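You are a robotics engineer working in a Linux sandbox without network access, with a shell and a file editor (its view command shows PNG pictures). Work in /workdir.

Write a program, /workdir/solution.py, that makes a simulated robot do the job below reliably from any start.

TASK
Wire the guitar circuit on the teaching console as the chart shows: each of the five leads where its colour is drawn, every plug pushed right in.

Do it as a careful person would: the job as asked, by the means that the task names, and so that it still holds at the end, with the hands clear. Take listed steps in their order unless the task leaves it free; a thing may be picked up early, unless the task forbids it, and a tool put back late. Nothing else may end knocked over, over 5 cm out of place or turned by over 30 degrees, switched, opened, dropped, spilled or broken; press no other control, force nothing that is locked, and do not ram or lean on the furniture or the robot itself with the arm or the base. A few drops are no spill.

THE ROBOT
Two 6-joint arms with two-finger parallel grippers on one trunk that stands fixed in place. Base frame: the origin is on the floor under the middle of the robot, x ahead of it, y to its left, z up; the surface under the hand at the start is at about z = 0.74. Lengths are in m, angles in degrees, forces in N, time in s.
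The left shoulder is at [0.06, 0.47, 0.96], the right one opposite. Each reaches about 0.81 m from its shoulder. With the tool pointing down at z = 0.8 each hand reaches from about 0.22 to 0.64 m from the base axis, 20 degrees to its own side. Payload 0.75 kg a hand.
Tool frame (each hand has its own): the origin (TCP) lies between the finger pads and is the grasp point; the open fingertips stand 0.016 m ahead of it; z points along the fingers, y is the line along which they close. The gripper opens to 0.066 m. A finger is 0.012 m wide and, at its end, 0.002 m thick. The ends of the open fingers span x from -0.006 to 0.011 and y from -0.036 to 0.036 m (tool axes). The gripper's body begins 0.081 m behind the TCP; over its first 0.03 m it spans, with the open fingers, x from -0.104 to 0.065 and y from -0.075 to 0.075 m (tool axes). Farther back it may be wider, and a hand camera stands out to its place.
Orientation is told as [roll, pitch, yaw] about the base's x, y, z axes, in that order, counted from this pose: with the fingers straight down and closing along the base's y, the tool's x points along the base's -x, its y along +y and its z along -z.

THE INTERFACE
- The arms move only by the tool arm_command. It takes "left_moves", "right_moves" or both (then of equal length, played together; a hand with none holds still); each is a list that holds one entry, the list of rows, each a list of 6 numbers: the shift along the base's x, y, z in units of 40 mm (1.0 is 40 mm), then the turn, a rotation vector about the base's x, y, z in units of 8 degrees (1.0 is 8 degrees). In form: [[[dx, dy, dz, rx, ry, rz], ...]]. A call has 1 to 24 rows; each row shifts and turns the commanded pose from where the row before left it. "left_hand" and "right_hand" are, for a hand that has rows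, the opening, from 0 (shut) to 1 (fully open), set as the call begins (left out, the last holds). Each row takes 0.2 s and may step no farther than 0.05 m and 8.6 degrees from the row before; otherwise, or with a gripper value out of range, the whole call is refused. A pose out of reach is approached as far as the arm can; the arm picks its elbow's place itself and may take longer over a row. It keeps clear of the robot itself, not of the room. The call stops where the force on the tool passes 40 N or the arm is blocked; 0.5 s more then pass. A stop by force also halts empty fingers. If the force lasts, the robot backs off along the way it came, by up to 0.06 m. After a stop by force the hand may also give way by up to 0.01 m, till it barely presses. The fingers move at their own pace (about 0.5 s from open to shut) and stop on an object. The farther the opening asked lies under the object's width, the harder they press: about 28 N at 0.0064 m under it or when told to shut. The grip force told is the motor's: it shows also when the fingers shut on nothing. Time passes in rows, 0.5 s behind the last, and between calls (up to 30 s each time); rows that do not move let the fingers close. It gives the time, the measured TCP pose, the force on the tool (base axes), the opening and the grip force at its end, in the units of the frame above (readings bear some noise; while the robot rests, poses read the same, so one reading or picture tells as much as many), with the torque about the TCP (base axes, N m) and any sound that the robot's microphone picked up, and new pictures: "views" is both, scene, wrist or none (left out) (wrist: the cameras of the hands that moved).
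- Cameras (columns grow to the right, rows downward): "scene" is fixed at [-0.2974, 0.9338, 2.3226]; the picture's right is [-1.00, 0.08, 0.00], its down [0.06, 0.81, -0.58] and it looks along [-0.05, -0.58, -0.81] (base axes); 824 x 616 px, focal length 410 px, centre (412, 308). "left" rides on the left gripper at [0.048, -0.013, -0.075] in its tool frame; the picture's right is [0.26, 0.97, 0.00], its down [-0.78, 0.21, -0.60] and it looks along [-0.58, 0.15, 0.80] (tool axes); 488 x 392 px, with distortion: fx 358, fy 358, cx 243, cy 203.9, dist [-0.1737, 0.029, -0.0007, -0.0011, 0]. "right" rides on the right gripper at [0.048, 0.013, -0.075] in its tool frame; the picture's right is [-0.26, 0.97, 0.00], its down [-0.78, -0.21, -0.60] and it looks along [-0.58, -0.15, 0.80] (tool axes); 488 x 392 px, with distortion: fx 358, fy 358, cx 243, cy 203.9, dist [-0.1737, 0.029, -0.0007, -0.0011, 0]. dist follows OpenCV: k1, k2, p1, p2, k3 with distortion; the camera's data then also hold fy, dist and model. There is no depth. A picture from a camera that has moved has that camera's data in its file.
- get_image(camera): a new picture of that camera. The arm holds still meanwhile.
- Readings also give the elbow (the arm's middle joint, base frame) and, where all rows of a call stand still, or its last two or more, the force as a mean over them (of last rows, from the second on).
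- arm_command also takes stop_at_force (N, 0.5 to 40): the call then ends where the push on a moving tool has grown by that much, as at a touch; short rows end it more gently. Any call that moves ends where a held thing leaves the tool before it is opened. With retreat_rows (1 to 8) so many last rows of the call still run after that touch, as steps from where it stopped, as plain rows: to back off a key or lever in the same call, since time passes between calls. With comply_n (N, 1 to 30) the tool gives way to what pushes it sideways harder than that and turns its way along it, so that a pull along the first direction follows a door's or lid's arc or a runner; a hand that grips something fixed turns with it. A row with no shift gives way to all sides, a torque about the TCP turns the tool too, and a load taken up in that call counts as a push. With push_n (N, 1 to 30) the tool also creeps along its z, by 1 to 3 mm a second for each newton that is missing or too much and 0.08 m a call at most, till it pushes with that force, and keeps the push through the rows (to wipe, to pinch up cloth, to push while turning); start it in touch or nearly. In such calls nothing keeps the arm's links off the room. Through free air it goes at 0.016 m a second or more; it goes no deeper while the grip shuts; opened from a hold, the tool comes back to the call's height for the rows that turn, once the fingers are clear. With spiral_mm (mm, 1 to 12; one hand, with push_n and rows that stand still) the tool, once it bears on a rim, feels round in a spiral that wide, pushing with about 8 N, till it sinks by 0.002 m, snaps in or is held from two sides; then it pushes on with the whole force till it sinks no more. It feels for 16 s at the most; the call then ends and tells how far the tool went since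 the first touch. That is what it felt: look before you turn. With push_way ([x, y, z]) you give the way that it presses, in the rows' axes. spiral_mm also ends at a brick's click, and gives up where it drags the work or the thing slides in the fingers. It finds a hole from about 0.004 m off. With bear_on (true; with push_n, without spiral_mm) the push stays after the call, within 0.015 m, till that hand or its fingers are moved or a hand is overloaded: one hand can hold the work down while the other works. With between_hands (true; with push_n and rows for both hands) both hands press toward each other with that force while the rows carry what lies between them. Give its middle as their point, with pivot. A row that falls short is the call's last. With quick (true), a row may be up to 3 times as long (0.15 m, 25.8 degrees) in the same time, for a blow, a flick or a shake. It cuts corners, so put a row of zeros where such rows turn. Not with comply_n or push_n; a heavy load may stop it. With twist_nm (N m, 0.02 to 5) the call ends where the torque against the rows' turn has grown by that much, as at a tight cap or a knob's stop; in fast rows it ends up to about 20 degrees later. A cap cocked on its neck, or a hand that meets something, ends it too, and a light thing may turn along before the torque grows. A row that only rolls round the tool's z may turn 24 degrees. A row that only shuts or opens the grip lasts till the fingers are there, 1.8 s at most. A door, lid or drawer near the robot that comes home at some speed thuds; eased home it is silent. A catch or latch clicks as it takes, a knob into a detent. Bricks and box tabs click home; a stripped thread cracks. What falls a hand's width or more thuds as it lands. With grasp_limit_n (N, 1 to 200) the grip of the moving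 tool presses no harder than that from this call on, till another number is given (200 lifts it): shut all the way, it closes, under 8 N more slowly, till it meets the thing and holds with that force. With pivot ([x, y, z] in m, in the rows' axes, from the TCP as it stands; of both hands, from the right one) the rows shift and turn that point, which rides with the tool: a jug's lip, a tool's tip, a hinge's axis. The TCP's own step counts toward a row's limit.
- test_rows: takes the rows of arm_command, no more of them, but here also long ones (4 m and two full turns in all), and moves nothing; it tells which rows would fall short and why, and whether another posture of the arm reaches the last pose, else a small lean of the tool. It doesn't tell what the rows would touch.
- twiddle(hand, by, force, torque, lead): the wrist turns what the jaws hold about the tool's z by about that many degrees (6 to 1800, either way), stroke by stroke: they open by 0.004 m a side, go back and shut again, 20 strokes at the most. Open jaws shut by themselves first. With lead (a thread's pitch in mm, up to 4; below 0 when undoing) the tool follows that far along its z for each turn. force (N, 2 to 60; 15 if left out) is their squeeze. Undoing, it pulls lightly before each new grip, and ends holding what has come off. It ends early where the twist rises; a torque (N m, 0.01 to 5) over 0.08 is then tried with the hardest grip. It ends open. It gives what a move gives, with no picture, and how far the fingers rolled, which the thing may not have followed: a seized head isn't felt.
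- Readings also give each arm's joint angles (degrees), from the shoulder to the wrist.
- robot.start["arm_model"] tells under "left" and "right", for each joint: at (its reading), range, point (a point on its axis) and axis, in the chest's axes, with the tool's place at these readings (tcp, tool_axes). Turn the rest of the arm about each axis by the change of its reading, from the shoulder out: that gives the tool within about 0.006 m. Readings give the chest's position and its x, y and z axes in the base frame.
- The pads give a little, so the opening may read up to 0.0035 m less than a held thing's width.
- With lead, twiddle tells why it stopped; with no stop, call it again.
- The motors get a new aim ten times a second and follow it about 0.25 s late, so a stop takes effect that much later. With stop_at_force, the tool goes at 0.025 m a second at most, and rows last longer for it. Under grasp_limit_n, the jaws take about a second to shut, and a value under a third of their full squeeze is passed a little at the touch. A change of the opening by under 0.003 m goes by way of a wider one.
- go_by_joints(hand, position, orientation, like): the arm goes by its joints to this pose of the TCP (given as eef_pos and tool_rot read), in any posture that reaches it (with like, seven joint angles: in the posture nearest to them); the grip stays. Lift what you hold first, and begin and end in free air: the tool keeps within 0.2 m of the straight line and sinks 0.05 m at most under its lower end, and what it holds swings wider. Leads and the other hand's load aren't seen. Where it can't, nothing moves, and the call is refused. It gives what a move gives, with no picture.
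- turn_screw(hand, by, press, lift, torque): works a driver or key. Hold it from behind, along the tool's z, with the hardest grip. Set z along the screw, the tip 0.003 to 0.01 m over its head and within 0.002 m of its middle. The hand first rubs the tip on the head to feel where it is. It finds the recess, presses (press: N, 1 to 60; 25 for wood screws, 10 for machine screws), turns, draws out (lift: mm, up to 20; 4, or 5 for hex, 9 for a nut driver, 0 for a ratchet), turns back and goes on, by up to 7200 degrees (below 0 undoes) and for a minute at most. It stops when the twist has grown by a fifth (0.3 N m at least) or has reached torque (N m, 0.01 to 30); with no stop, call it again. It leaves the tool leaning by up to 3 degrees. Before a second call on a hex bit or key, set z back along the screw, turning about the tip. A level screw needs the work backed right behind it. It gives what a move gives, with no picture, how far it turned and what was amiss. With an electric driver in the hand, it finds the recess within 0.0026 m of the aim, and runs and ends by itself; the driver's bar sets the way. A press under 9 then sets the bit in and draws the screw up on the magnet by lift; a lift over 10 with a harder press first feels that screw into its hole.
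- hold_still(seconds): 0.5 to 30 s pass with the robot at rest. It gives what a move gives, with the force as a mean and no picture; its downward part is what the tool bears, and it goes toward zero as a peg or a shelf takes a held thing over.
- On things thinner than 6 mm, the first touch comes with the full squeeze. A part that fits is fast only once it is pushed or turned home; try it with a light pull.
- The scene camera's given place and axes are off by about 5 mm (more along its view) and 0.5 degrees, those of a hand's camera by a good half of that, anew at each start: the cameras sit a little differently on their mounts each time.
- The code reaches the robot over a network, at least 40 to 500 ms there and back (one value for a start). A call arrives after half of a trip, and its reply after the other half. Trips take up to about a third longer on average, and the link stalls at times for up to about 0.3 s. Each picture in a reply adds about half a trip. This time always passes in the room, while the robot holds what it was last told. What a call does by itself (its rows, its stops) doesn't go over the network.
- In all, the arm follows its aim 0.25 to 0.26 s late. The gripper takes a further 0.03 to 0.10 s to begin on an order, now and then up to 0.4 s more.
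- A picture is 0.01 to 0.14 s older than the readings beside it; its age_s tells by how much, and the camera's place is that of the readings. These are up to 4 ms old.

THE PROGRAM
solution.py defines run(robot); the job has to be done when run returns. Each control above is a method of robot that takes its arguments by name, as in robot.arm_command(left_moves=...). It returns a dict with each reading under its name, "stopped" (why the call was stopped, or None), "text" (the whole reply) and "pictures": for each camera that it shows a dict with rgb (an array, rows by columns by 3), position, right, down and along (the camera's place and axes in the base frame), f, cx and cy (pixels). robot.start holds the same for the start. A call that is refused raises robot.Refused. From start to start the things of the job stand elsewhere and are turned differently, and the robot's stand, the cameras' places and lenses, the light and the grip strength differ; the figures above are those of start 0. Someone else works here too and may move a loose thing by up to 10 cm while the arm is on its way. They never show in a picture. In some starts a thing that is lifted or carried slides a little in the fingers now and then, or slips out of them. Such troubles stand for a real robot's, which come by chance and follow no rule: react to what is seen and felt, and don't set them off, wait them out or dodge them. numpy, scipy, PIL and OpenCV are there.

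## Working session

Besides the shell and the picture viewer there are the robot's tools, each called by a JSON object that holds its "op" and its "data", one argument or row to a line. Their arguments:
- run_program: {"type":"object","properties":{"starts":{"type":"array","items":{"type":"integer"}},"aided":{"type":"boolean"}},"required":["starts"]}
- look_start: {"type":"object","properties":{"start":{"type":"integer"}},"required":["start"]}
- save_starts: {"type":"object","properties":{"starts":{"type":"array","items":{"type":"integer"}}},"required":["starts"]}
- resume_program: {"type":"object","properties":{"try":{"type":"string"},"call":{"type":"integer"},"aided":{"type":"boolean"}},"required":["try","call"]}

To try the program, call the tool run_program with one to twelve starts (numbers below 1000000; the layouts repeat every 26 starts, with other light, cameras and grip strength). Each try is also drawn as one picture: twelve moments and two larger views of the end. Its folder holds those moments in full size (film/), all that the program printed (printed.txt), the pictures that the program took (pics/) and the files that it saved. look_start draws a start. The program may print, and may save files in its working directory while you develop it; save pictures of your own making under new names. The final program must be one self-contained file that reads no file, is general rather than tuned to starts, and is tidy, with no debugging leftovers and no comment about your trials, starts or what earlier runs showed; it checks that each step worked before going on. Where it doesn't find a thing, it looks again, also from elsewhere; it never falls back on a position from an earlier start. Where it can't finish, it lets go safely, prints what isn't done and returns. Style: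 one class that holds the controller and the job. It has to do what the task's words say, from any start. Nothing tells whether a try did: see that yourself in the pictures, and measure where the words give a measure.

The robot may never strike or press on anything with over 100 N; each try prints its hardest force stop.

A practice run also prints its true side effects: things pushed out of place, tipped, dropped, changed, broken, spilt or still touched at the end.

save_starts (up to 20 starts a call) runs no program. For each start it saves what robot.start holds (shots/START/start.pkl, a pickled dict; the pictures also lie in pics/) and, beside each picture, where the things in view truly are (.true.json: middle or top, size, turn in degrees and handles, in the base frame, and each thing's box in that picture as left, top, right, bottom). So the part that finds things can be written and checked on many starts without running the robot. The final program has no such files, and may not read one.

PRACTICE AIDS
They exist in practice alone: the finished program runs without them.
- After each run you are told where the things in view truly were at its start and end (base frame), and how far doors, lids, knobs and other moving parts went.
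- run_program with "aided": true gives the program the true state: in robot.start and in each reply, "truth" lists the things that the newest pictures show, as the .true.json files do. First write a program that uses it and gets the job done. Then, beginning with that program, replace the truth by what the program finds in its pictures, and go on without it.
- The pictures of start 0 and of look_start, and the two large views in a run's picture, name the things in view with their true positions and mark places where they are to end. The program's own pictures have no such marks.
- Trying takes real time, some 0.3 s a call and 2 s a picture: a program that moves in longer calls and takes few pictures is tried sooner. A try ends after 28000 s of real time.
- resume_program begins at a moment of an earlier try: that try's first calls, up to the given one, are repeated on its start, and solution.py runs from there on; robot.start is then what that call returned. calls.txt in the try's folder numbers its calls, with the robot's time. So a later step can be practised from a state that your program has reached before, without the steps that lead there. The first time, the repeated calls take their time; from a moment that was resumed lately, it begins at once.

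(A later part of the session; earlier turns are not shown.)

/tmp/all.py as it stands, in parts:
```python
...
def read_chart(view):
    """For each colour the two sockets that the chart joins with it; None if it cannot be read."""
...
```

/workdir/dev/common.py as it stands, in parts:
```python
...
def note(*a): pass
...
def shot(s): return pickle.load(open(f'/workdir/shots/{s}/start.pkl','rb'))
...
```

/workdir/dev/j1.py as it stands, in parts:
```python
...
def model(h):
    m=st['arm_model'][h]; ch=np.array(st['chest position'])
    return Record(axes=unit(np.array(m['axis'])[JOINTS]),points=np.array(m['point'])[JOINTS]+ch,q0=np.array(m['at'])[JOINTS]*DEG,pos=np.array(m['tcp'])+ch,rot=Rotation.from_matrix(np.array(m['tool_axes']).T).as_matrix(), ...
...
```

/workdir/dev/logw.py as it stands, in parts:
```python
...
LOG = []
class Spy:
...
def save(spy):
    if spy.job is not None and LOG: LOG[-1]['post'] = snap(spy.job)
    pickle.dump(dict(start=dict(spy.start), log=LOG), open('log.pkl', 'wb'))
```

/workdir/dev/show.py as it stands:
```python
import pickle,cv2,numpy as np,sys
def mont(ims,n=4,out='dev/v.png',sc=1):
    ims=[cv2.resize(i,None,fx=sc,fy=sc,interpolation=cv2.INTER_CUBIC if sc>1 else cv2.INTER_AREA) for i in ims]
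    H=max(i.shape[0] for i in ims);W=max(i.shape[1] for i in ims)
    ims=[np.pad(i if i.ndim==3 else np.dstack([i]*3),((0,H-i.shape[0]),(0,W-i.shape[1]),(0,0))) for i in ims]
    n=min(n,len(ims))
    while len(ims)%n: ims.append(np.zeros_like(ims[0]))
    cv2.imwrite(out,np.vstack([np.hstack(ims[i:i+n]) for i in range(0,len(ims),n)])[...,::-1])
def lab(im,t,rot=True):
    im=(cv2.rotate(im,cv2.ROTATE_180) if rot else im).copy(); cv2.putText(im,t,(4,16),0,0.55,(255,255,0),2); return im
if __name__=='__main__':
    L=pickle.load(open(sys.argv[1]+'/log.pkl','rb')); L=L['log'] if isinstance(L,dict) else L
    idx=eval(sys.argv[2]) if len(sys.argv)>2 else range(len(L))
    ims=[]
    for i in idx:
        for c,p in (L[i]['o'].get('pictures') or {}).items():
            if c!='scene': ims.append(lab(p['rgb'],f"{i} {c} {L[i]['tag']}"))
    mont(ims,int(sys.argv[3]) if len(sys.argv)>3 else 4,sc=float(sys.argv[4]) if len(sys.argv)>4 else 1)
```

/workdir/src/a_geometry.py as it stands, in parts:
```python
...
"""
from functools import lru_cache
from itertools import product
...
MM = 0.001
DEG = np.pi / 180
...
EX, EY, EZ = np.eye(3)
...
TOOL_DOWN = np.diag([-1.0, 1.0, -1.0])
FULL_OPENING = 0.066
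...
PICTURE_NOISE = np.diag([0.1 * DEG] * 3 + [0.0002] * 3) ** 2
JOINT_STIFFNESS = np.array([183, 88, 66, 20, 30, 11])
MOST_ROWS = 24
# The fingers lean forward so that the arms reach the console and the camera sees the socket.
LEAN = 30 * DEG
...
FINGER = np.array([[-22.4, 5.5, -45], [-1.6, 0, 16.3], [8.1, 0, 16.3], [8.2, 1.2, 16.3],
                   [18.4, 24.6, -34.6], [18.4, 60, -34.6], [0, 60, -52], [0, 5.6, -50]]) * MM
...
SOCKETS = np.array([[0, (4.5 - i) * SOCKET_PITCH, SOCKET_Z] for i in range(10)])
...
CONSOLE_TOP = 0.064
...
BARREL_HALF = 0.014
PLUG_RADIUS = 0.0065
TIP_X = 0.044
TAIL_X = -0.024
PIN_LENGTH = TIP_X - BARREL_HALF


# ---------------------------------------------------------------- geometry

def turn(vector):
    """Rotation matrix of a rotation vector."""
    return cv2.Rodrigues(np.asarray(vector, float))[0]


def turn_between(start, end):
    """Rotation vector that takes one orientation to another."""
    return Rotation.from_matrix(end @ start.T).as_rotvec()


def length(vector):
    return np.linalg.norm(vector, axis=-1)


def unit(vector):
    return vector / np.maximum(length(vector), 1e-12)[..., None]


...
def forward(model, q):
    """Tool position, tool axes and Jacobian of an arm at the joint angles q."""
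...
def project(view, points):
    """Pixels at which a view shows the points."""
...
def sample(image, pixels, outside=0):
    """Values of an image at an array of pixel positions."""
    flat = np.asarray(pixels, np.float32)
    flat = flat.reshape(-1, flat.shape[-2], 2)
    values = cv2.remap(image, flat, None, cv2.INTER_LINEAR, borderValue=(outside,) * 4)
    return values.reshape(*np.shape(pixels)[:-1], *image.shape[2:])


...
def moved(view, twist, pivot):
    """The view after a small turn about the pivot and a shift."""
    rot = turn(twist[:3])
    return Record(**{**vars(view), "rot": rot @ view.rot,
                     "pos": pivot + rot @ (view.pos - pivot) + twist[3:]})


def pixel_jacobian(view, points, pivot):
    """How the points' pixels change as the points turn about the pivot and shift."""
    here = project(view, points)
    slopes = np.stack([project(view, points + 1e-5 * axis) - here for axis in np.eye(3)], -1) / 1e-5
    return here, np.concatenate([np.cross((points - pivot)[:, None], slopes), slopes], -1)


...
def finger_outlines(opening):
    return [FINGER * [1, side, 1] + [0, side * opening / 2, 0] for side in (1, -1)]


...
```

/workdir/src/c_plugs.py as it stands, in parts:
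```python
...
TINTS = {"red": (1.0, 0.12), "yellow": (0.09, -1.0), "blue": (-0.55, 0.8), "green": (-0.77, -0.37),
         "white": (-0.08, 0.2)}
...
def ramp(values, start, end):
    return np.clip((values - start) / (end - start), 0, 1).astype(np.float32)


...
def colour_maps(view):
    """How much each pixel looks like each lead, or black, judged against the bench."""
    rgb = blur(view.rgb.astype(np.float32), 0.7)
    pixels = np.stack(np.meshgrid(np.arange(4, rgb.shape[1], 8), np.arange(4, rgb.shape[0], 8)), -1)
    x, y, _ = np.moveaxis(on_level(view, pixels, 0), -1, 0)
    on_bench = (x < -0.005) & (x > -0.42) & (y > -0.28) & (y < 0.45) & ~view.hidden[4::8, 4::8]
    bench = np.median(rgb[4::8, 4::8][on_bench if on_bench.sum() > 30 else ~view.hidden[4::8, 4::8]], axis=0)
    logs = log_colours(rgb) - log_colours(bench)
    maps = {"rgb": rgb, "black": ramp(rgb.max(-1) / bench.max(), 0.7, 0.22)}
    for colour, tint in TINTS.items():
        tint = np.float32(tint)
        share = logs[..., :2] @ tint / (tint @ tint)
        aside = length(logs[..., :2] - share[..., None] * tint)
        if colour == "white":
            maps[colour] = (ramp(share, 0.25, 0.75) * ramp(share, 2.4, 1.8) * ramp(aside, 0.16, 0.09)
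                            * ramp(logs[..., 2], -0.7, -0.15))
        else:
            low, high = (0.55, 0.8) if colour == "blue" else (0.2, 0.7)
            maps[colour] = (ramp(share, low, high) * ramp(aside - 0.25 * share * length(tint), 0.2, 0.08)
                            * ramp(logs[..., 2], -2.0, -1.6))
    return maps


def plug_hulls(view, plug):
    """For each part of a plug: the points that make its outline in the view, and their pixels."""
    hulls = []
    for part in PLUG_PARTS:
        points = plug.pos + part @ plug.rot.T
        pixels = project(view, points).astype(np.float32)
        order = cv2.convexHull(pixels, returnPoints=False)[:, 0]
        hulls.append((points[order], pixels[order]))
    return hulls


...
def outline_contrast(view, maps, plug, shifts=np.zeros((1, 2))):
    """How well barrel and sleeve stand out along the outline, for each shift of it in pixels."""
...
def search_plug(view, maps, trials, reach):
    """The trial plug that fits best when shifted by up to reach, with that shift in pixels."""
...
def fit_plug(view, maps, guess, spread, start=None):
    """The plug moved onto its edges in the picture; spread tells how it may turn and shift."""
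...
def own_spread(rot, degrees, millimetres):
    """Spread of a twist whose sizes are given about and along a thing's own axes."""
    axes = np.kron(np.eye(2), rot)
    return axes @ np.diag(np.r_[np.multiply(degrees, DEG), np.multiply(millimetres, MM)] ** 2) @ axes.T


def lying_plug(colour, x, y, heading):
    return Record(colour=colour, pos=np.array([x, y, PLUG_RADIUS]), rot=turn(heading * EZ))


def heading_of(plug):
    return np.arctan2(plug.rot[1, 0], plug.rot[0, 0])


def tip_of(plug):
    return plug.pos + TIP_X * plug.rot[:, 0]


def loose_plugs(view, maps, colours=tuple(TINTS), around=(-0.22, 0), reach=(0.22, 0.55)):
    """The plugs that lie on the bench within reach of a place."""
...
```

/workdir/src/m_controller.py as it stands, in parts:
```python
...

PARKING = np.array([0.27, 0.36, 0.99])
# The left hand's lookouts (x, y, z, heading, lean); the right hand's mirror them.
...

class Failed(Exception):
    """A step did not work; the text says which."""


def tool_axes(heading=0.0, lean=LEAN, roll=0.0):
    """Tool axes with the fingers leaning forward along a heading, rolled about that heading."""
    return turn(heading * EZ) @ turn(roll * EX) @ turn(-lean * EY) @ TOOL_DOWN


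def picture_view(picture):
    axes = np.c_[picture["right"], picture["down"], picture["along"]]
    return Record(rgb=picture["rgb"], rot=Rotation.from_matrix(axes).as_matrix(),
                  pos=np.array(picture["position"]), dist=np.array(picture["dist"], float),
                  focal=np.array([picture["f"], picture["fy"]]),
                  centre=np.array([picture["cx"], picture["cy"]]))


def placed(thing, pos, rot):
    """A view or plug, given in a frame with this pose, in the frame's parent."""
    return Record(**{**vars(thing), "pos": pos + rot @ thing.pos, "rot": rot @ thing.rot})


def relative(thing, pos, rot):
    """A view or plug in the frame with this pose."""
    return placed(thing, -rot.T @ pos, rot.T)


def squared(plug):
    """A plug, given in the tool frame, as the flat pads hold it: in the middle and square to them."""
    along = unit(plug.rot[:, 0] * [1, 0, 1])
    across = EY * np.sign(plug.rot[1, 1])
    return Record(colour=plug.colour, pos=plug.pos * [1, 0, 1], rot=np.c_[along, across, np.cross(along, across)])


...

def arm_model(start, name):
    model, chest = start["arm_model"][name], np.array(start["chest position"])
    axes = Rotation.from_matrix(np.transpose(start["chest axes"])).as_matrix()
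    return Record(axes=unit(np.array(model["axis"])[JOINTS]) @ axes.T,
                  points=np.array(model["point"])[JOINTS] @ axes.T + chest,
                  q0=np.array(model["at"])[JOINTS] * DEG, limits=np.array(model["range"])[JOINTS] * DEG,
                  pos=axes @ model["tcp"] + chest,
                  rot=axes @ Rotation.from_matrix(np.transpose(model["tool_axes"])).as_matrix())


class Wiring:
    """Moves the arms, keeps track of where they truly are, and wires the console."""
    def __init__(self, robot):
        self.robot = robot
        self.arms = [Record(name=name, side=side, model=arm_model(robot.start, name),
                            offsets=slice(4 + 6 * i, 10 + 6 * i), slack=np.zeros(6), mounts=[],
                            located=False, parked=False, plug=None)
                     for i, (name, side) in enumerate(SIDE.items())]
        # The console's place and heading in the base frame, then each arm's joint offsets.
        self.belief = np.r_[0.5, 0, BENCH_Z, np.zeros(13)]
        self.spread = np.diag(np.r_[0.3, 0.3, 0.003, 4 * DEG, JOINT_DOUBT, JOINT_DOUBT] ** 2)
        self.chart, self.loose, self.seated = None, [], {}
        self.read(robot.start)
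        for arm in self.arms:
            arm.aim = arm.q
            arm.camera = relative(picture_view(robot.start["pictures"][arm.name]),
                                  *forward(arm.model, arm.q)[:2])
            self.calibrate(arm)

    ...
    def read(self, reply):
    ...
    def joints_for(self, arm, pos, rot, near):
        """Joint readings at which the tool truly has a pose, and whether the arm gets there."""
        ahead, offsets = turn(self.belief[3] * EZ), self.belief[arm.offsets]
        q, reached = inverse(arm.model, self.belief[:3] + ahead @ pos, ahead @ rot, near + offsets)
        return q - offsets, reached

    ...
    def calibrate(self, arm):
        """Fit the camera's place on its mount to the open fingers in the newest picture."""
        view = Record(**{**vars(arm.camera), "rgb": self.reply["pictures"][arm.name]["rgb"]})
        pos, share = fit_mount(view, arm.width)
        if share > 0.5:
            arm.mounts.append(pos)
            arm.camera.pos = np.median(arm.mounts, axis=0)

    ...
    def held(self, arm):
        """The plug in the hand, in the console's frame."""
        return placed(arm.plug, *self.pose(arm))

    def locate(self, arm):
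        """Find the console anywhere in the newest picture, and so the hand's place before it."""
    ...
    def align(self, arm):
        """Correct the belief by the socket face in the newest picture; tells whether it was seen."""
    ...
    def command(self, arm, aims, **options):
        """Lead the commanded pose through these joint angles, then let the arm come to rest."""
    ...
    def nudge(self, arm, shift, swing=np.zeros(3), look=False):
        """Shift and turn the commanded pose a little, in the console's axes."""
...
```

```bash
cd /workdir; python3 - <<'E'
p='src/c_plugs.py'; s=open(p).read()
# sleeve: dark and not tinted
s=s.replace('''                            * ramp(logs[..., 2], -2.0, -1.6))
    return maps''','''                            * ramp(logs[..., 2], -2.0, -1.6))
            maps["black"] *= 1 - maps[colour]
    return maps''')
s=s.replace('''        points = plug.pos + part @ plug.rot.T
        pixels''','''        points = plug.pos + part @ plug.rot.T
        points[:, 0] = np.minimum(points[:, 0], 0.001)
        pixels''')
s=s.replace('''"""For each part of a plug: the points that make its outline in the view, and their pixels."""''','''"""For each part of a plug: the points outside the console that outline it, and their pixels."""''')
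s=s.replace('''def tip_of(plug):''','''def socketed_plug(colour, socket, roll=0.0, short=0.0):
    return Record(colour=colour, pos=SOCKETS[socket] - (BARREL_HALF + short) * EX, rot=turn(roll * EX))


def tip_of(plug):''')
s+='''

def refound(view, maps, plug, pitches, reach, spread):
    """A plug that has shifted by up to reach or pitched by one of these degrees, found again."""
    trials = [moved(plug, np.r_[plug.rot[:, 1] * pitch * DEG, 0, 0, 0], plug.pos) for pitch in pitches]
    start, shift = search_plug(view, maps, trials, reach)
    slopes = pixel_jacobian(view, plug.pos[None], plug.pos)[1][0, :, 3:]
    gain = spread[3:, 3:] @ slopes.T @ np.linalg.inv(slopes @ spread[3:, 3:] @ slopes.T + np.eye(2))
    start.pos = start.pos + gain @ shift
    return fit_plug(view, maps, start, spread)


def plug_in_socket(view, maps, colour, socket):
    """The plug of this colour that sticks in a socket, however far; None if there is none."""
    trials = [socketed_plug(colour, socket, roll * DEG, short * MM)
              for roll in (-30, 0, 30) for short in range(0, 25, 2)]
    start = max(trials, key=lambda trial: np.dot([1, 0.7], outline_contrast(view, maps, trial))[0])
    plug = fit_plug(view, maps, start, own_spread(start.rot, (10, 1.5, 1), (3, 0.7, 0.7)))
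    return plug if plug.barrel > 0.4 and plug.sleeve > 0.2 else None


def in_plain_sight(view, plug):
    pixels = project(view, plug.pos + np.outer([TAIL_X, 0, BARREL_HALF], plug.rot[:, 0]))
    return sample((~view.hidden).astype(np.float32), pixels).min() > 0.99 and length(plug.pos - view.pos) < 0.5
'''
open(p,'w').write(s)

p='src/m_controller.py'; s=open(p).read()
a=s.index("def squared(plug)"); b=s.index("def arm_model(")
s=s[:a]+s[b:]
a=s.index("PARKING = "); b=s.index("class Failed(")
s=s[:a]+s[b:]
a=s.index("def tool_axes("); b=s.index("def picture_view(")
s=s[:a]+s[b:]
s=s.replace("self.chart, self.loose, self.seated = None, [], {}","self.chart, self.loose, self.seated, self.misses = None, [], {}, Counter()")
s=s.replace("from functools","from collections import Counter\nfrom functools")
open(p,'w').write(s)
p='src/a_geometry.py'; s=open(p).read()
s=s.replace("from functools","from collections import Counter\nfrom functools")
s=s.replace("JOINT_STIFFNESS = np.array([183, 88, 66, 20, 30, 11])\n","")
s=s.replace('''PIN_LENGTH = TIP_X - BARREL_HALF
''','''PIN_LENGTH = TIP_X - BARREL_HALF
CABLE_LENGTH = 0.38

# The left hand's places; the right hand's mirror them.  Lookouts are x, y, z, heading and lean.
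PARKING = np.array([0.27, 0.36, 0.99])
BENCH_LOOKOUTS = [(-0.25, 0.15, 0.30, -14, 20), (-0.30, 0.27, 0.30, 0, 10), (-0.22, 0.05, 0.25, -20, 12)]
CHART_LOOKOUTS = [(-0.16, 0.07, 0.27, -14, 66), (-0.20, 0.10, 0.25, -25, 66), (-0.20, 0.07, 0.27, 0, 60)]
SOCKET_LOOKOUTS = [(-0.10, 0.19, 0.16, -8, 22), (-0.10, 0.07, 0.16, -12, 22)]
GRASP_OPENING = 0.026
CARRY_Z = 0.058
''')
open(p,'w').write(s)
E
cat > src/e_plans.py <<'E'


# ---------------------------------------------------------------- grasps and their order

def tool_axes(heading=0.0, lean=LEAN, roll=0.0):
    """Tool axes with the fingers leaning forward along a heading, rolled about that heading."""
    return turn(heading * EZ) @ turn(roll * EX) @ turn(-lean * EY) @ TOOL_DOWN


def grasp_pose(plug, grasp, back=0.0, up=0.0):
    """The tool's pose for taking a plug by the barrel, or a pose so far behind and above that."""
    heading = heading_of(plug) + grasp.skew
    rot = tool_axes(heading, grasp.lean, grasp.roll)
    upright = tool_axes(0, grasp.lean)
    height = 0.001 - PLUG_RADIUS - (FINGER[1:4] @ upright[2]).min()
    offset = [-0.0016 - PAD @ upright[0] - back, 0, height + up]
    return plug.pos + grasp.along * plug.rot[:, 0] + rot @ upright.T @ offset, rot


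def plain_grasp(**changes):
    return Record(**{"skew": 0.0, "lean": LEAN, "roll": 0.0, "along": 0.0, "opening": GRASP_OPENING, **changes})


def squared(plug):
    """A plug, given in the tool frame, as the flat pads hold it: in the middle and square to them."""
    along = unit(plug.rot[:, 0] * [1, 0, 1])
    across = EY * np.sign(plug.rot[1, 1])
    return Record(colour=plug.colour, pos=plug.pos * [1, 0, 1], rot=np.c_[along, across, np.cross(along, across)])


def hand_points(opening):
    """Points along the edges of the fingers and the gripper's body, in the tool frame."""
    fingers = np.vstack([np.minimum(corners * [1, side, 1], [1, opening / 2 + 0.042, 1]) * [1, side, 1]
                         for side, corners in zip((1, -1), finger_outlines(opening))]).reshape(2, -1, 3)
    body = np.array([[-104, -75, -81], [-104, 75, -81], [65, 75, -81], [65, -75, -81]]) * MM
    return np.vstack([np.linspace(corners, np.roll(corners, -1, 0), 12).reshape(-1, 3)
                      for corners in (*fingers, body)])


def gap_to_plug(points, plug):
    """The least distance of the points from a plug's axis."""
    local = (points - plug.pos) @ plug.rot
    local[:, 0] -= np.clip(local[:, 0], TAIL_X, TIP_X)
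    return length(local).min()


def cable_between(first, second):
    """About where a lead's cable runs, seen from above, given its two plugs."""
    share = np.linspace(0, 1, 80)[:, None]
    weights = np.hstack([(1 - share) ** 3, 3 * share * (1 - share) ** 2, 3 * share ** 2 * (1 - share), share ** 3])
    for handle in np.arange(0.03, 0.35, 0.01):
        curve = weights @ [(plug.pos + (TAIL_X - reach) * plug.rot[:, 0])[:2]
                           for plug, reach in ((first, 0), (first, handle), (second, handle), (second, 0))]
        if length(np.diff(curve, axis=0)).sum() > CABLE_LENGTH:
            break
    return curve


def covering(ends, plug):
    """How much the cable of the lead with these ends is in the way of grasping a plug, from 0 to 1."""
    if len(ends) < 2:
        return 0.0
    curve = cable_between(*ends)[12 * (plug is ends[0]):80 - 12 * (plug is ends[1])]
    return float(ramp(length(curve - plug.pos[:2]).min(), 0.04, 0.01))


def best_order(loose, seated, efforts):
    """The move to make first so that few cables come to lie over plugs that are still to be taken.

    A move is a loose plug's number and a socket; efforts tells what each costs by itself.
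    """
    @lru_cache(None)
    def covered(colour, moves):
        sockets = dict(moves)
        ends = [socketed_plug(colour, sockets[i]) if i in sockets else plug
                for i, plug in enumerate(loose) if plug.colour == colour]
        ends += [plug for plug in seated if plug.colour == colour]
        return np.array([covering(ends, plug) for plug in loose])

    @lru_cache(None)
    def rest(done):
        cover = sum(covered(colour, moves) for colour, moves in zip(TINTS, done)).tolist()
        choices = []
        for lead, moves in enumerate(done):
            for move in options[lead]:
                if all(move[0] != number and move[1] != socket for number, socket in moves):
                    after = (*done[:lead], tuple(sorted(moves + (move,))), *done[lead + 1:])
                    choices.append((efforts[move] + cover[move[0]] + 0.98 * rest(after)[0], move))
        return min(choices, default=(0, None))

    options = [[move for move in efforts if loose[move[0]].colour == colour] for colour in TINTS]
    return rest(((),) * len(TINTS))[1]
E
sed -i 's/^# The console.s face: the label/PAD = np.array([3.3, 0, 10.5]) * MM\n\n&/' src/a_geometry.py
cat > src/n_job.py <<'E'

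    def grip(self, arm, opening):
        """Set the fingers' opening with the arm at rest."""
        self.read(self.robot.arm_command(**{f"{arm.name}_moves": [[[0.0] * 6] * 2],
                                            f"{arm.name}_hand": opening / FULL_OPENING}))

    def travel(self, arm, pos, rot, **options):
        """Take the raised hand to a pose, with the other hand out of its way."""
        for other in self.arms:
            if other is not arm and not other.parked:
                self.park(other)
        arm.parked = False
        self.move(arm, pos, rot, pace=0.04, **options)

    def park(self, arm):
        back = turn(-self.belief[3] * EZ)
        self.move(arm, back @ (PARKING * [1, arm.side, 1] - self.belief[:3]), back @ tool_axes(0, 10 * DEG),
                  pace=0.04)
        arm.parked = True

    def bring_tip(self, arm, tip, rot, **options):
        """Move the held plug so that it has these axes and its tip is at this place."""
        tool_rot = rot @ arm.plug.rot.T
        self.move(arm, tip - tool_rot @ tip_of(arm.plug), tool_rot, **options)

    # ------------------------------------------------------------ looking

    def look_from(self, arm, x, y, z, heading, lean):
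        self.travel(arm, np.array([x, arm.side * y, z]), tool_axes(arm.side * heading * DEG, lean * DEG),
                    opening=FULL_OPENING, look=True)
        self.calibrate(arm)

    def find_face(self, arm):
        """Align the hand with the console, seeking that afresh if it is not where it is believed."""
        return (arm.located and self.align(arm)) or (self.locate(arm) and self.align(arm))

    def study_chart(self):
        for lookout, arm in product(CHART_LOOKOUTS, self.arms[::-1]):
            self.look_from(arm, *lookout)
            self.chart = read_chart(self.view(arm))
            if self.chart:
                return
        raise Failed("the chart cannot be read")

    def survey(self, arm, lookout):
        """Look over the bench and bring the list of loose plugs up to date."""
        self.look_from(arm, *lookout)
        if not self.find_face(arm):
            return
        view = self.view(arm)
        seen = loose_plugs(view, colour_maps(view), [colour for colour in TINTS if self.unseated(colour)])
        older = [plug for plug in self.loose if not in_plain_sight(view, plug)]
        self.loose = []
        for plug in seen + older:
            same = [other for other in self.loose if other.colour == plug.colour]
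            if len(same) < self.unseated(plug.colour) and all(length(plug.pos - o.pos) > 0.017 for o in same):
                self.loose.append(plug)

    def unseated(self, colour):
        return 2 - sum(plug.colour == colour for plug in self.seated.values())

    def gather(self):
        """Look from more places while some plug is neither seated nor seen on the bench."""
        for lookout, arm in product(BENCH_LOOKOUTS, sorted(self.arms, key=lambda arm: arm.parked)):
            if len(self.loose) + len(self.seated) == len(SOCKETS) and all(each.located for each in self.arms):
                return
            self.survey(arm, lookout)

    # ------------------------------------------------------------ planning

    def stretch(self, arm, pos, rot):
        """How far the wrist is from the shoulder at a pose."""
        wrist = self.belief[:3] + turn(self.belief[3] * EZ) @ (pos - 0.2 * rot[:, 2])
        return length(wrist - arm.model.points[1])

    def strain(self, arm, pos, rot):
        """The cost of working at a pose: it grows as the arm stretches, and is endless out of reach."""
        stretch = self.stretch(arm, pos, rot)
        if stretch > 0.59 or not self.joints_for(arm, pos, rot, WORK_POSTURE * [arm.side, 1, 1, arm.side, 1, arm.side])[1]:
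            return np.inf
        return (max(stretch - 0.52, 0) / 0.055) ** 3

    def best_grasp(self, arm, plug):
        """The cost of taking a lying plug with this hand, and how to take it."""
        grasps = [(0, plain_grasp())]
        grasps += [(0.5 + abs(skew) / 40, plain_grasp(skew=skew * DEG, opening=0.038)) for skew in (-30, -15, 15, 30)]
        grasps += [(4, plain_grasp(skew=skew * DEG, lean=0.0, opening=0.032)) for skew in (0, 180, -25, 25, 155, 205)]
        best = np.inf, None
        for cost, grasp in grasps:
            pos, rot = grasp_pose(plug, grasp)
            points = pos + hand_points(grasp.opening) @ rot.T
            if cost > best[0] or ((points[:, 0] > -0.004) & (points[:, 2] < CONSOLE_TOP + 0.025)).any():
                continue
            cost += self.strain(arm, pos, rot)
            cost += sum(3 * ramp(gap_to_plug(points, other), 0.012, 0.005) for other in self.seated.values())
            cost += sum(ramp(gap_to_plug(points, other), 0.01, 0.004) for other in self.loose if other is not plug)
            best = min(best, (cost, grasp), key=lambda entry: entry[0])
        return best

    def best_roll(self, arm, socket):
        """The cost of plugging into a socket with this hand, and how far to roll the hand for it."""
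        rolls = -arm.side * np.arange(0, 36, 7) * DEG
        return min((0.3 * abs(roll) + self.strain(arm, *grasp_pose(socketed_plug(None, socket), plain_grasp(roll=roll))),
                    roll) for roll in rolls)

    def plan(self):
        """The next step: which hand takes which plug how, and where to."""
        rolls = {(arm.name, socket): self.best_roll(arm, socket)
                 for arm in self.arms for socket in range(len(SOCKETS)) if socket not in self.seated}
        steps = {}
        for number, plug in enumerate(self.loose):
            grasps = [(arm, *self.best_grasp(arm, plug)) for arm in self.arms]
            for socket in set(self.chart[plug.colour]) - set(self.seated):
                choices = []
                for arm, cost, grasp in grasps:
                    if grasp:
                        step = {"arm": arm, "plug": plug, "grasp": grasp, "socket": socket}
                        plugging, roll = rolls[arm.name, socket]
                        choices.append(Record(**step, cost=cost + 2.5, roll=None))
                        if grasp.lean:
                            choices.append(Record(**step, cost=cost + plugging, roll=roll))
                if choices:
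                    steps[number, socket] = min(choices, key=lambda step: step.cost)
        if not steps:
            raise Failed("no loose plug is in sight and in reach")
        efforts = {move: step.cost for move, step in steps.items()}
        return steps[best_order(self.loose, list(self.seated.values()), efforts)]

    def free_place(self, arm, colour, socket):
        """Where to lay the held plug so that it is easy to take on to its socket."""
        taker = min(self.arms, key=lambda each: self.best_roll(each, socket)[0])
        plugs = self.loose + list(self.seated.values())
        leads = [[plug for plug in plugs if plug.colour == each] for each in TINTS]
        places = []
        for x, y in product((-0.09, -0.12, -0.15), np.arange(-0.26, 0.27, 0.02)):
            place = lying_plug(colour, x, y, 0)
            pose = grasp_pose(place, plain_grasp())
            stretch = max(self.stretch(each, *pose) for each in (arm, taker))
            cost = (max(stretch - 0.53, 0) / 0.045) ** 3 + 2 * length(place.pos - self.held(arm).pos)
            cost += sum(2 * ramp(gap_to_plug(place.pos + np.outer(np.linspace(TAIL_X, TIP_X, 5), EX), other), 0.035, 0.012)
                        for other in self.loose)
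            places.append((cost + sum(covering(ends, place) for ends in leads), place))
        return min(places, key=lambda entry: entry[0])[1]

    # ------------------------------------------------------------ picking up

    def pick(self, arm, plug, grasp):
        """Take a loose plug by its barrel, looking at it twice on the way down."""
        self.loose = [other for other in self.loose if other is not plug]
        self.travel(arm, *grasp_pose(plug, grasp, 0.025, 0.06), opening=grasp.opening, look=True)
        self.align(arm)
        view = self.view(arm)
        found = loose_plugs(view, colour_maps(view), [plug.colour], plug.pos[:2], (0.02, 0.02))
        found = [each for each in found if each.rot[:, 0] @ plug.rot[:, 0] > np.cos(20 * DEG)]
        if not found:
            raise Failed(f"the {plug.colour} plug is no longer there")
        plug = min(found, key=lambda each: length(each.pos - plug.pos))
        note("hover", vars(plug))
        self.move(arm, *grasp_pose(plug, grasp, 0.005, 0.017), look=True)
        self.align(arm)
        view = self.view(arm)
        plug = lying_plug(plug.colour, *plug.pos[:2], heading_of(plug))
        plug = refound(view, colour_maps(view), plug, [0], 0.005, own_spread(plug.rot, (3, 1, 5), (3, 3, 1)))
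        note("near", vars(plug))
        if plug.barrel < 0.3:
            raise Failed(f"the {plug.colour} plug is no longer there")
        self.move(arm, *grasp_pose(plug, grasp, 0.001, 0.005), pace=0.01)
        self.move(arm, *grasp_pose(plug, grasp), pace=0.01)
        note("grasp", self.pose(arm)[0] - grasp_pose(plug, grasp)[0])
        self.close_on(arm, plug)

    def close_on(self, arm, plug):
        self.grip(arm, 0)
        if not 0.0105 < arm.width < 0.014:
            raise Failed(f"the fingers missed the {plug.colour} plug")
        arm.plug = squared(relative(plug, *self.pose(arm)))

    def watch_plug(self, arm):
        """Find how the plug sits between the fingers in the newest picture, and align the hand."""
        if arm.width < 0.009:
            raise Failed(f"the {arm.plug.colour} plug slipped out")
        view = self.view(arm)
        maps = colour_maps(view)
        view.hidden = np.zeros_like(view.hidden)
        guess = placed(squared(arm.plug), *self.pose(arm))
        plug = refound(view, maps, guess, range(-12, 13, 3), 0.006, own_spread(guess.rot, (2, 4, 0.7), (3, 0.3, 2)))
        arm.plug = relative(plug, *self.pose(arm))
        ok = self.align(arm)
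        note("held", vars(arm.plug), ok)

    def lift(self, arm):
        """Raise the held plug, drawing it back from under the sockets first."""
        plug = self.held(arm)
        tip = tip_of(plug)
        if tip[0] > -0.055:
            tip = np.r_[-0.055, tip[1:]]
            self.bring_tip(arm, tip + 0.004 * EZ, plug.rot, pace=0.015)
        self.bring_tip(arm, np.r_[tip[:2], CARRY_Z], plug.rot, look=True, pace=0.015)
        self.watch_plug(arm)

    def lay_down(self, arm, place):
        self.bring_tip(arm, np.r_[tip_of(place)[:2], CARRY_Z], place.rot, pace=0.02)
        self.bring_tip(arm, tip_of(place) + 0.002 * EZ, place.rot, pace=0.015)
        self.let_go(arm)

    def let_go(self, arm):
        """Open the fingers a little and draw the hand away along them."""
        self.grip(arm, max(0.023, arm.width + 0.006))
        arm.plug = None
        pos, rot = self.pose(arm)
        self.move(arm, pos - 0.05 * rot[:, 2], rot, look=True, pace=0.015)

    # ------------------------------------------------------------ plugging in

    def approach(self, arm, hole, rot, stations):
        for gap, rise in stations:
            self.bring_tip(arm, hole + [-gap, 0, rise], rot, look=True, pace=0.01)
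            self.watch_plug(arm)
            note("tip", tip_of(self.held(arm)) - hole, turn_between(rot, self.held(arm).rot))

    def enter(self, arm, hole, rot):
        """Creep the tip into a hole, steering all the way; tells the force read in free motion, or None."""
        forces, behind = [], 0
        for _ in range(25):
            tip = tip_of(self.held(arm))
            error = (tip - hole) * [0, 1, 1]
            if tip[0] > 0.007:
                return np.median(forces[-5:], axis=0)
            if behind > 0.005 or (tip[0] > -0.0015 and length(error) > 0.003):
                break
            step = np.interp(length(error), [0.0007, 0.002], [0.0015, 0.0006]) if tip[0] < 0.0025 else 0.002
            self.nudge(arm, step * EX - (0.7 if tip[0] < 0.002 else 0.4) * error)
            behind = max(behind + 0.8 * step - tip_of(self.held(arm))[0] + tip[0], 0) if tip[0] > -0.002 else 0
            forces.append(arm.force)
            note("enter", tip_of(self.held(arm)) - hole, turn_between(rot, self.held(arm).rot), behind * 1e3)
        return None

    def push_home(self, arm, rot, free):
        """Push the plug in, giving way to side forces, till it has snapped in and goes no farther."""
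        snapped, still, lead = False, 0, arm.aim - arm.q
        outward = unit((forward(arm.model, arm.q)[0] - arm.model.points[1]) * [1, 1, 0])
        give = (np.diag([0.8, 0.8, 0.6]) - 0.68 * np.outer(outward, outward)) * MM
        for _ in range(50):
            plug = self.held(arm)
            load = arm.force - free
            shift = give @ (load * [0, 1, 1])
            shift[0] = min(shift[0] + 0.002, 0.004) if load[0] > -21 else 0
            self.nudge(arm, shift, 0.7 * turn_between(plug.rot, rot))
            snapped = snapped or "snap" in str(self.reply.get("heard"))
            depth = tip_of(self.held(arm))[0]
            note("push", tip_of(self.held(arm)) - SOCKETS[np.argmin(length(SOCKETS - plug.pos))], turn_between(rot, self.held(arm).rot), snapped)
            still = still + 1 if depth - tip_of(plug)[0] < 0.0003 else 0
            if arm.width < 0.009 or still >= (2 if snapped else 10):
                break
        self.command(arm, [arm.q + lead])
        return snapped

    def plug_in(self, arm, socket, roll):
        hole, rot, colour = SOCKETS[socket], turn(roll * EX), arm.plug.colour
        self.bring_tip(arm, np.r_[-0.055, hole[1], CARRY_Z], rot, pace=0.02)
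        self.approach(arm, hole, rot, [(0.04, 0.012)])
        for aside in ((0, 0), (0, 0), (0, -1.5), (0, 1.5), (1.5, 0), (-1.5, 0)):
            aim = hole + np.r_[0, aside] * MM
            self.approach(arm, aim, rot, [(0.024, 0.004), (0.015, 0.001), (0.008, 0)])
            free = self.enter(arm, aim, rot)
            if free is not None:
                break
            self.nudge(arm, -0.012 * EX)
        else:
            raise Failed(f"the {colour} plug does not find its socket")
        snapped = self.push_home(arm, rot, free)
        self.let_go(arm)
        self.seated[socket] = socketed_plug(colour, socket, roll)
        self.align(arm)
        view = self.view(arm)
        view.hidden = view.fingers
        fit = plug_in_socket(view, colour_maps(view), colour, socket)
        note("seated", vars(fit)) if fit else note("unseen")
        if not snapped:
            raise Failed("no snap")

    # ------------------------------------------------------------ the job

    def recover(self):
        """After a failed step: put down what is held and raise the hands."""
        for arm in self.arms:
            if arm.plug and arm.width > 0.009:
                self.lift(arm)
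                self.lay_down(arm, self.free_place(arm, arm.plug.colour, self.chart[arm.plug.colour][0]))
            elif self.pose(arm)[0][2] < 0.075:
                self.let_go(arm)
            arm.plug = None

    def wire(self):
        self.find_face(self.arms[0])
        for arm in self.arms:
            self.survey(arm, BENCH_LOOKOUTS[0])
        self.study_chart()
        for _ in range(16):
            if len(self.seated) == len(SOCKETS):
                break
            self.gather()
            step = self.plan()
            begun(self, step)
            try:
                self.pick(step.arm, step.plug, step.grasp)
                self.lift(step.arm)
                if step.roll is None:
                    self.lay_down(step.arm, self.free_place(step.arm, step.plug.colour, step.socket))
                else:
                    self.plug_in(step.arm, step.socket, step.roll)
            except Failed as trouble:
                print("  FAILED", trouble, len(LOG))
                self.recover()
            self.survey(step.arm, BENCH_LOOKOUTS[0])
        for arm in self.arms:
            self.park(arm)
E
sed -i 's/^MOST_ROWS = 24/WORK_POSTURE = np.array([50, 45, 78, 25, 35, 70]) * DEG\n&/' src/a_geometry.py
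cat > dev/s5.py <<'E'
def begun(j,s):
    print(len(LOG),s.arm.name[0],s.plug.colour,(s.plug.pos[:2]*1e3).round(),round(heading_of(s.plug)/DEG),'>',s.socket,s.roll and round(s.roll/DEG),'c%.1f'%s.cost,'sk',round(s.grasp.skew/DEG) or '',len(j.loose))
def run(robot):
    spy = Spy(robot); t0=time.time()
    try:
        j = spy.job = Wiring(spy); j.wire(); print(len(j.seated),round(time.time()-t0))
    except Failed as e: print('FAILED',e,len(LOG))
    finally: save(spy)
E
cd dev; python3 - <<'E'
from common import *
L=load('020_start0')['log']
for i in (1,2,3,20): print(L[i]['o']['left_joint angles'],L[i]['o']['right_joint angles'])
print(arm_model(shot(0),'left').axes)
E
```

```text
[58.3, -8.2, 0.0, 104.9, -15.9, 69.2, 50.1] [31.0, -29.0, 0.0, 129.3, -4.7, 70.5, 32.1]
[31.8, -28.8, 0.0, 130.2, -6.5, 68.5, 35.3] [31.0, -29.1, 0.0, 129.5, -4.7, 70.5, 32.1]
[31.7, -28.9, 0.0, 130.3, -6.5, 68.5, 35.3] [65.5, 5.7, 0.0, 91.9, -16.1, 71.2, 54.2]
[31.6, -29.2, 0.0, 130.6, -6.4, 68.7, 35.2] [49.4, 46.6, 0.0, 78.3, -31.3, 26.8, 78.1]
[[ 0.    0.   -1.  ]
 [ 0.76  0.65  0.  ]
 [ 0.76  0.65  0.  ]
 [-0.65  0.76 -0.05]
 [ 0.76  0.65 -0.  ]
 [ 0.01 -0.01  1.  ]]
```

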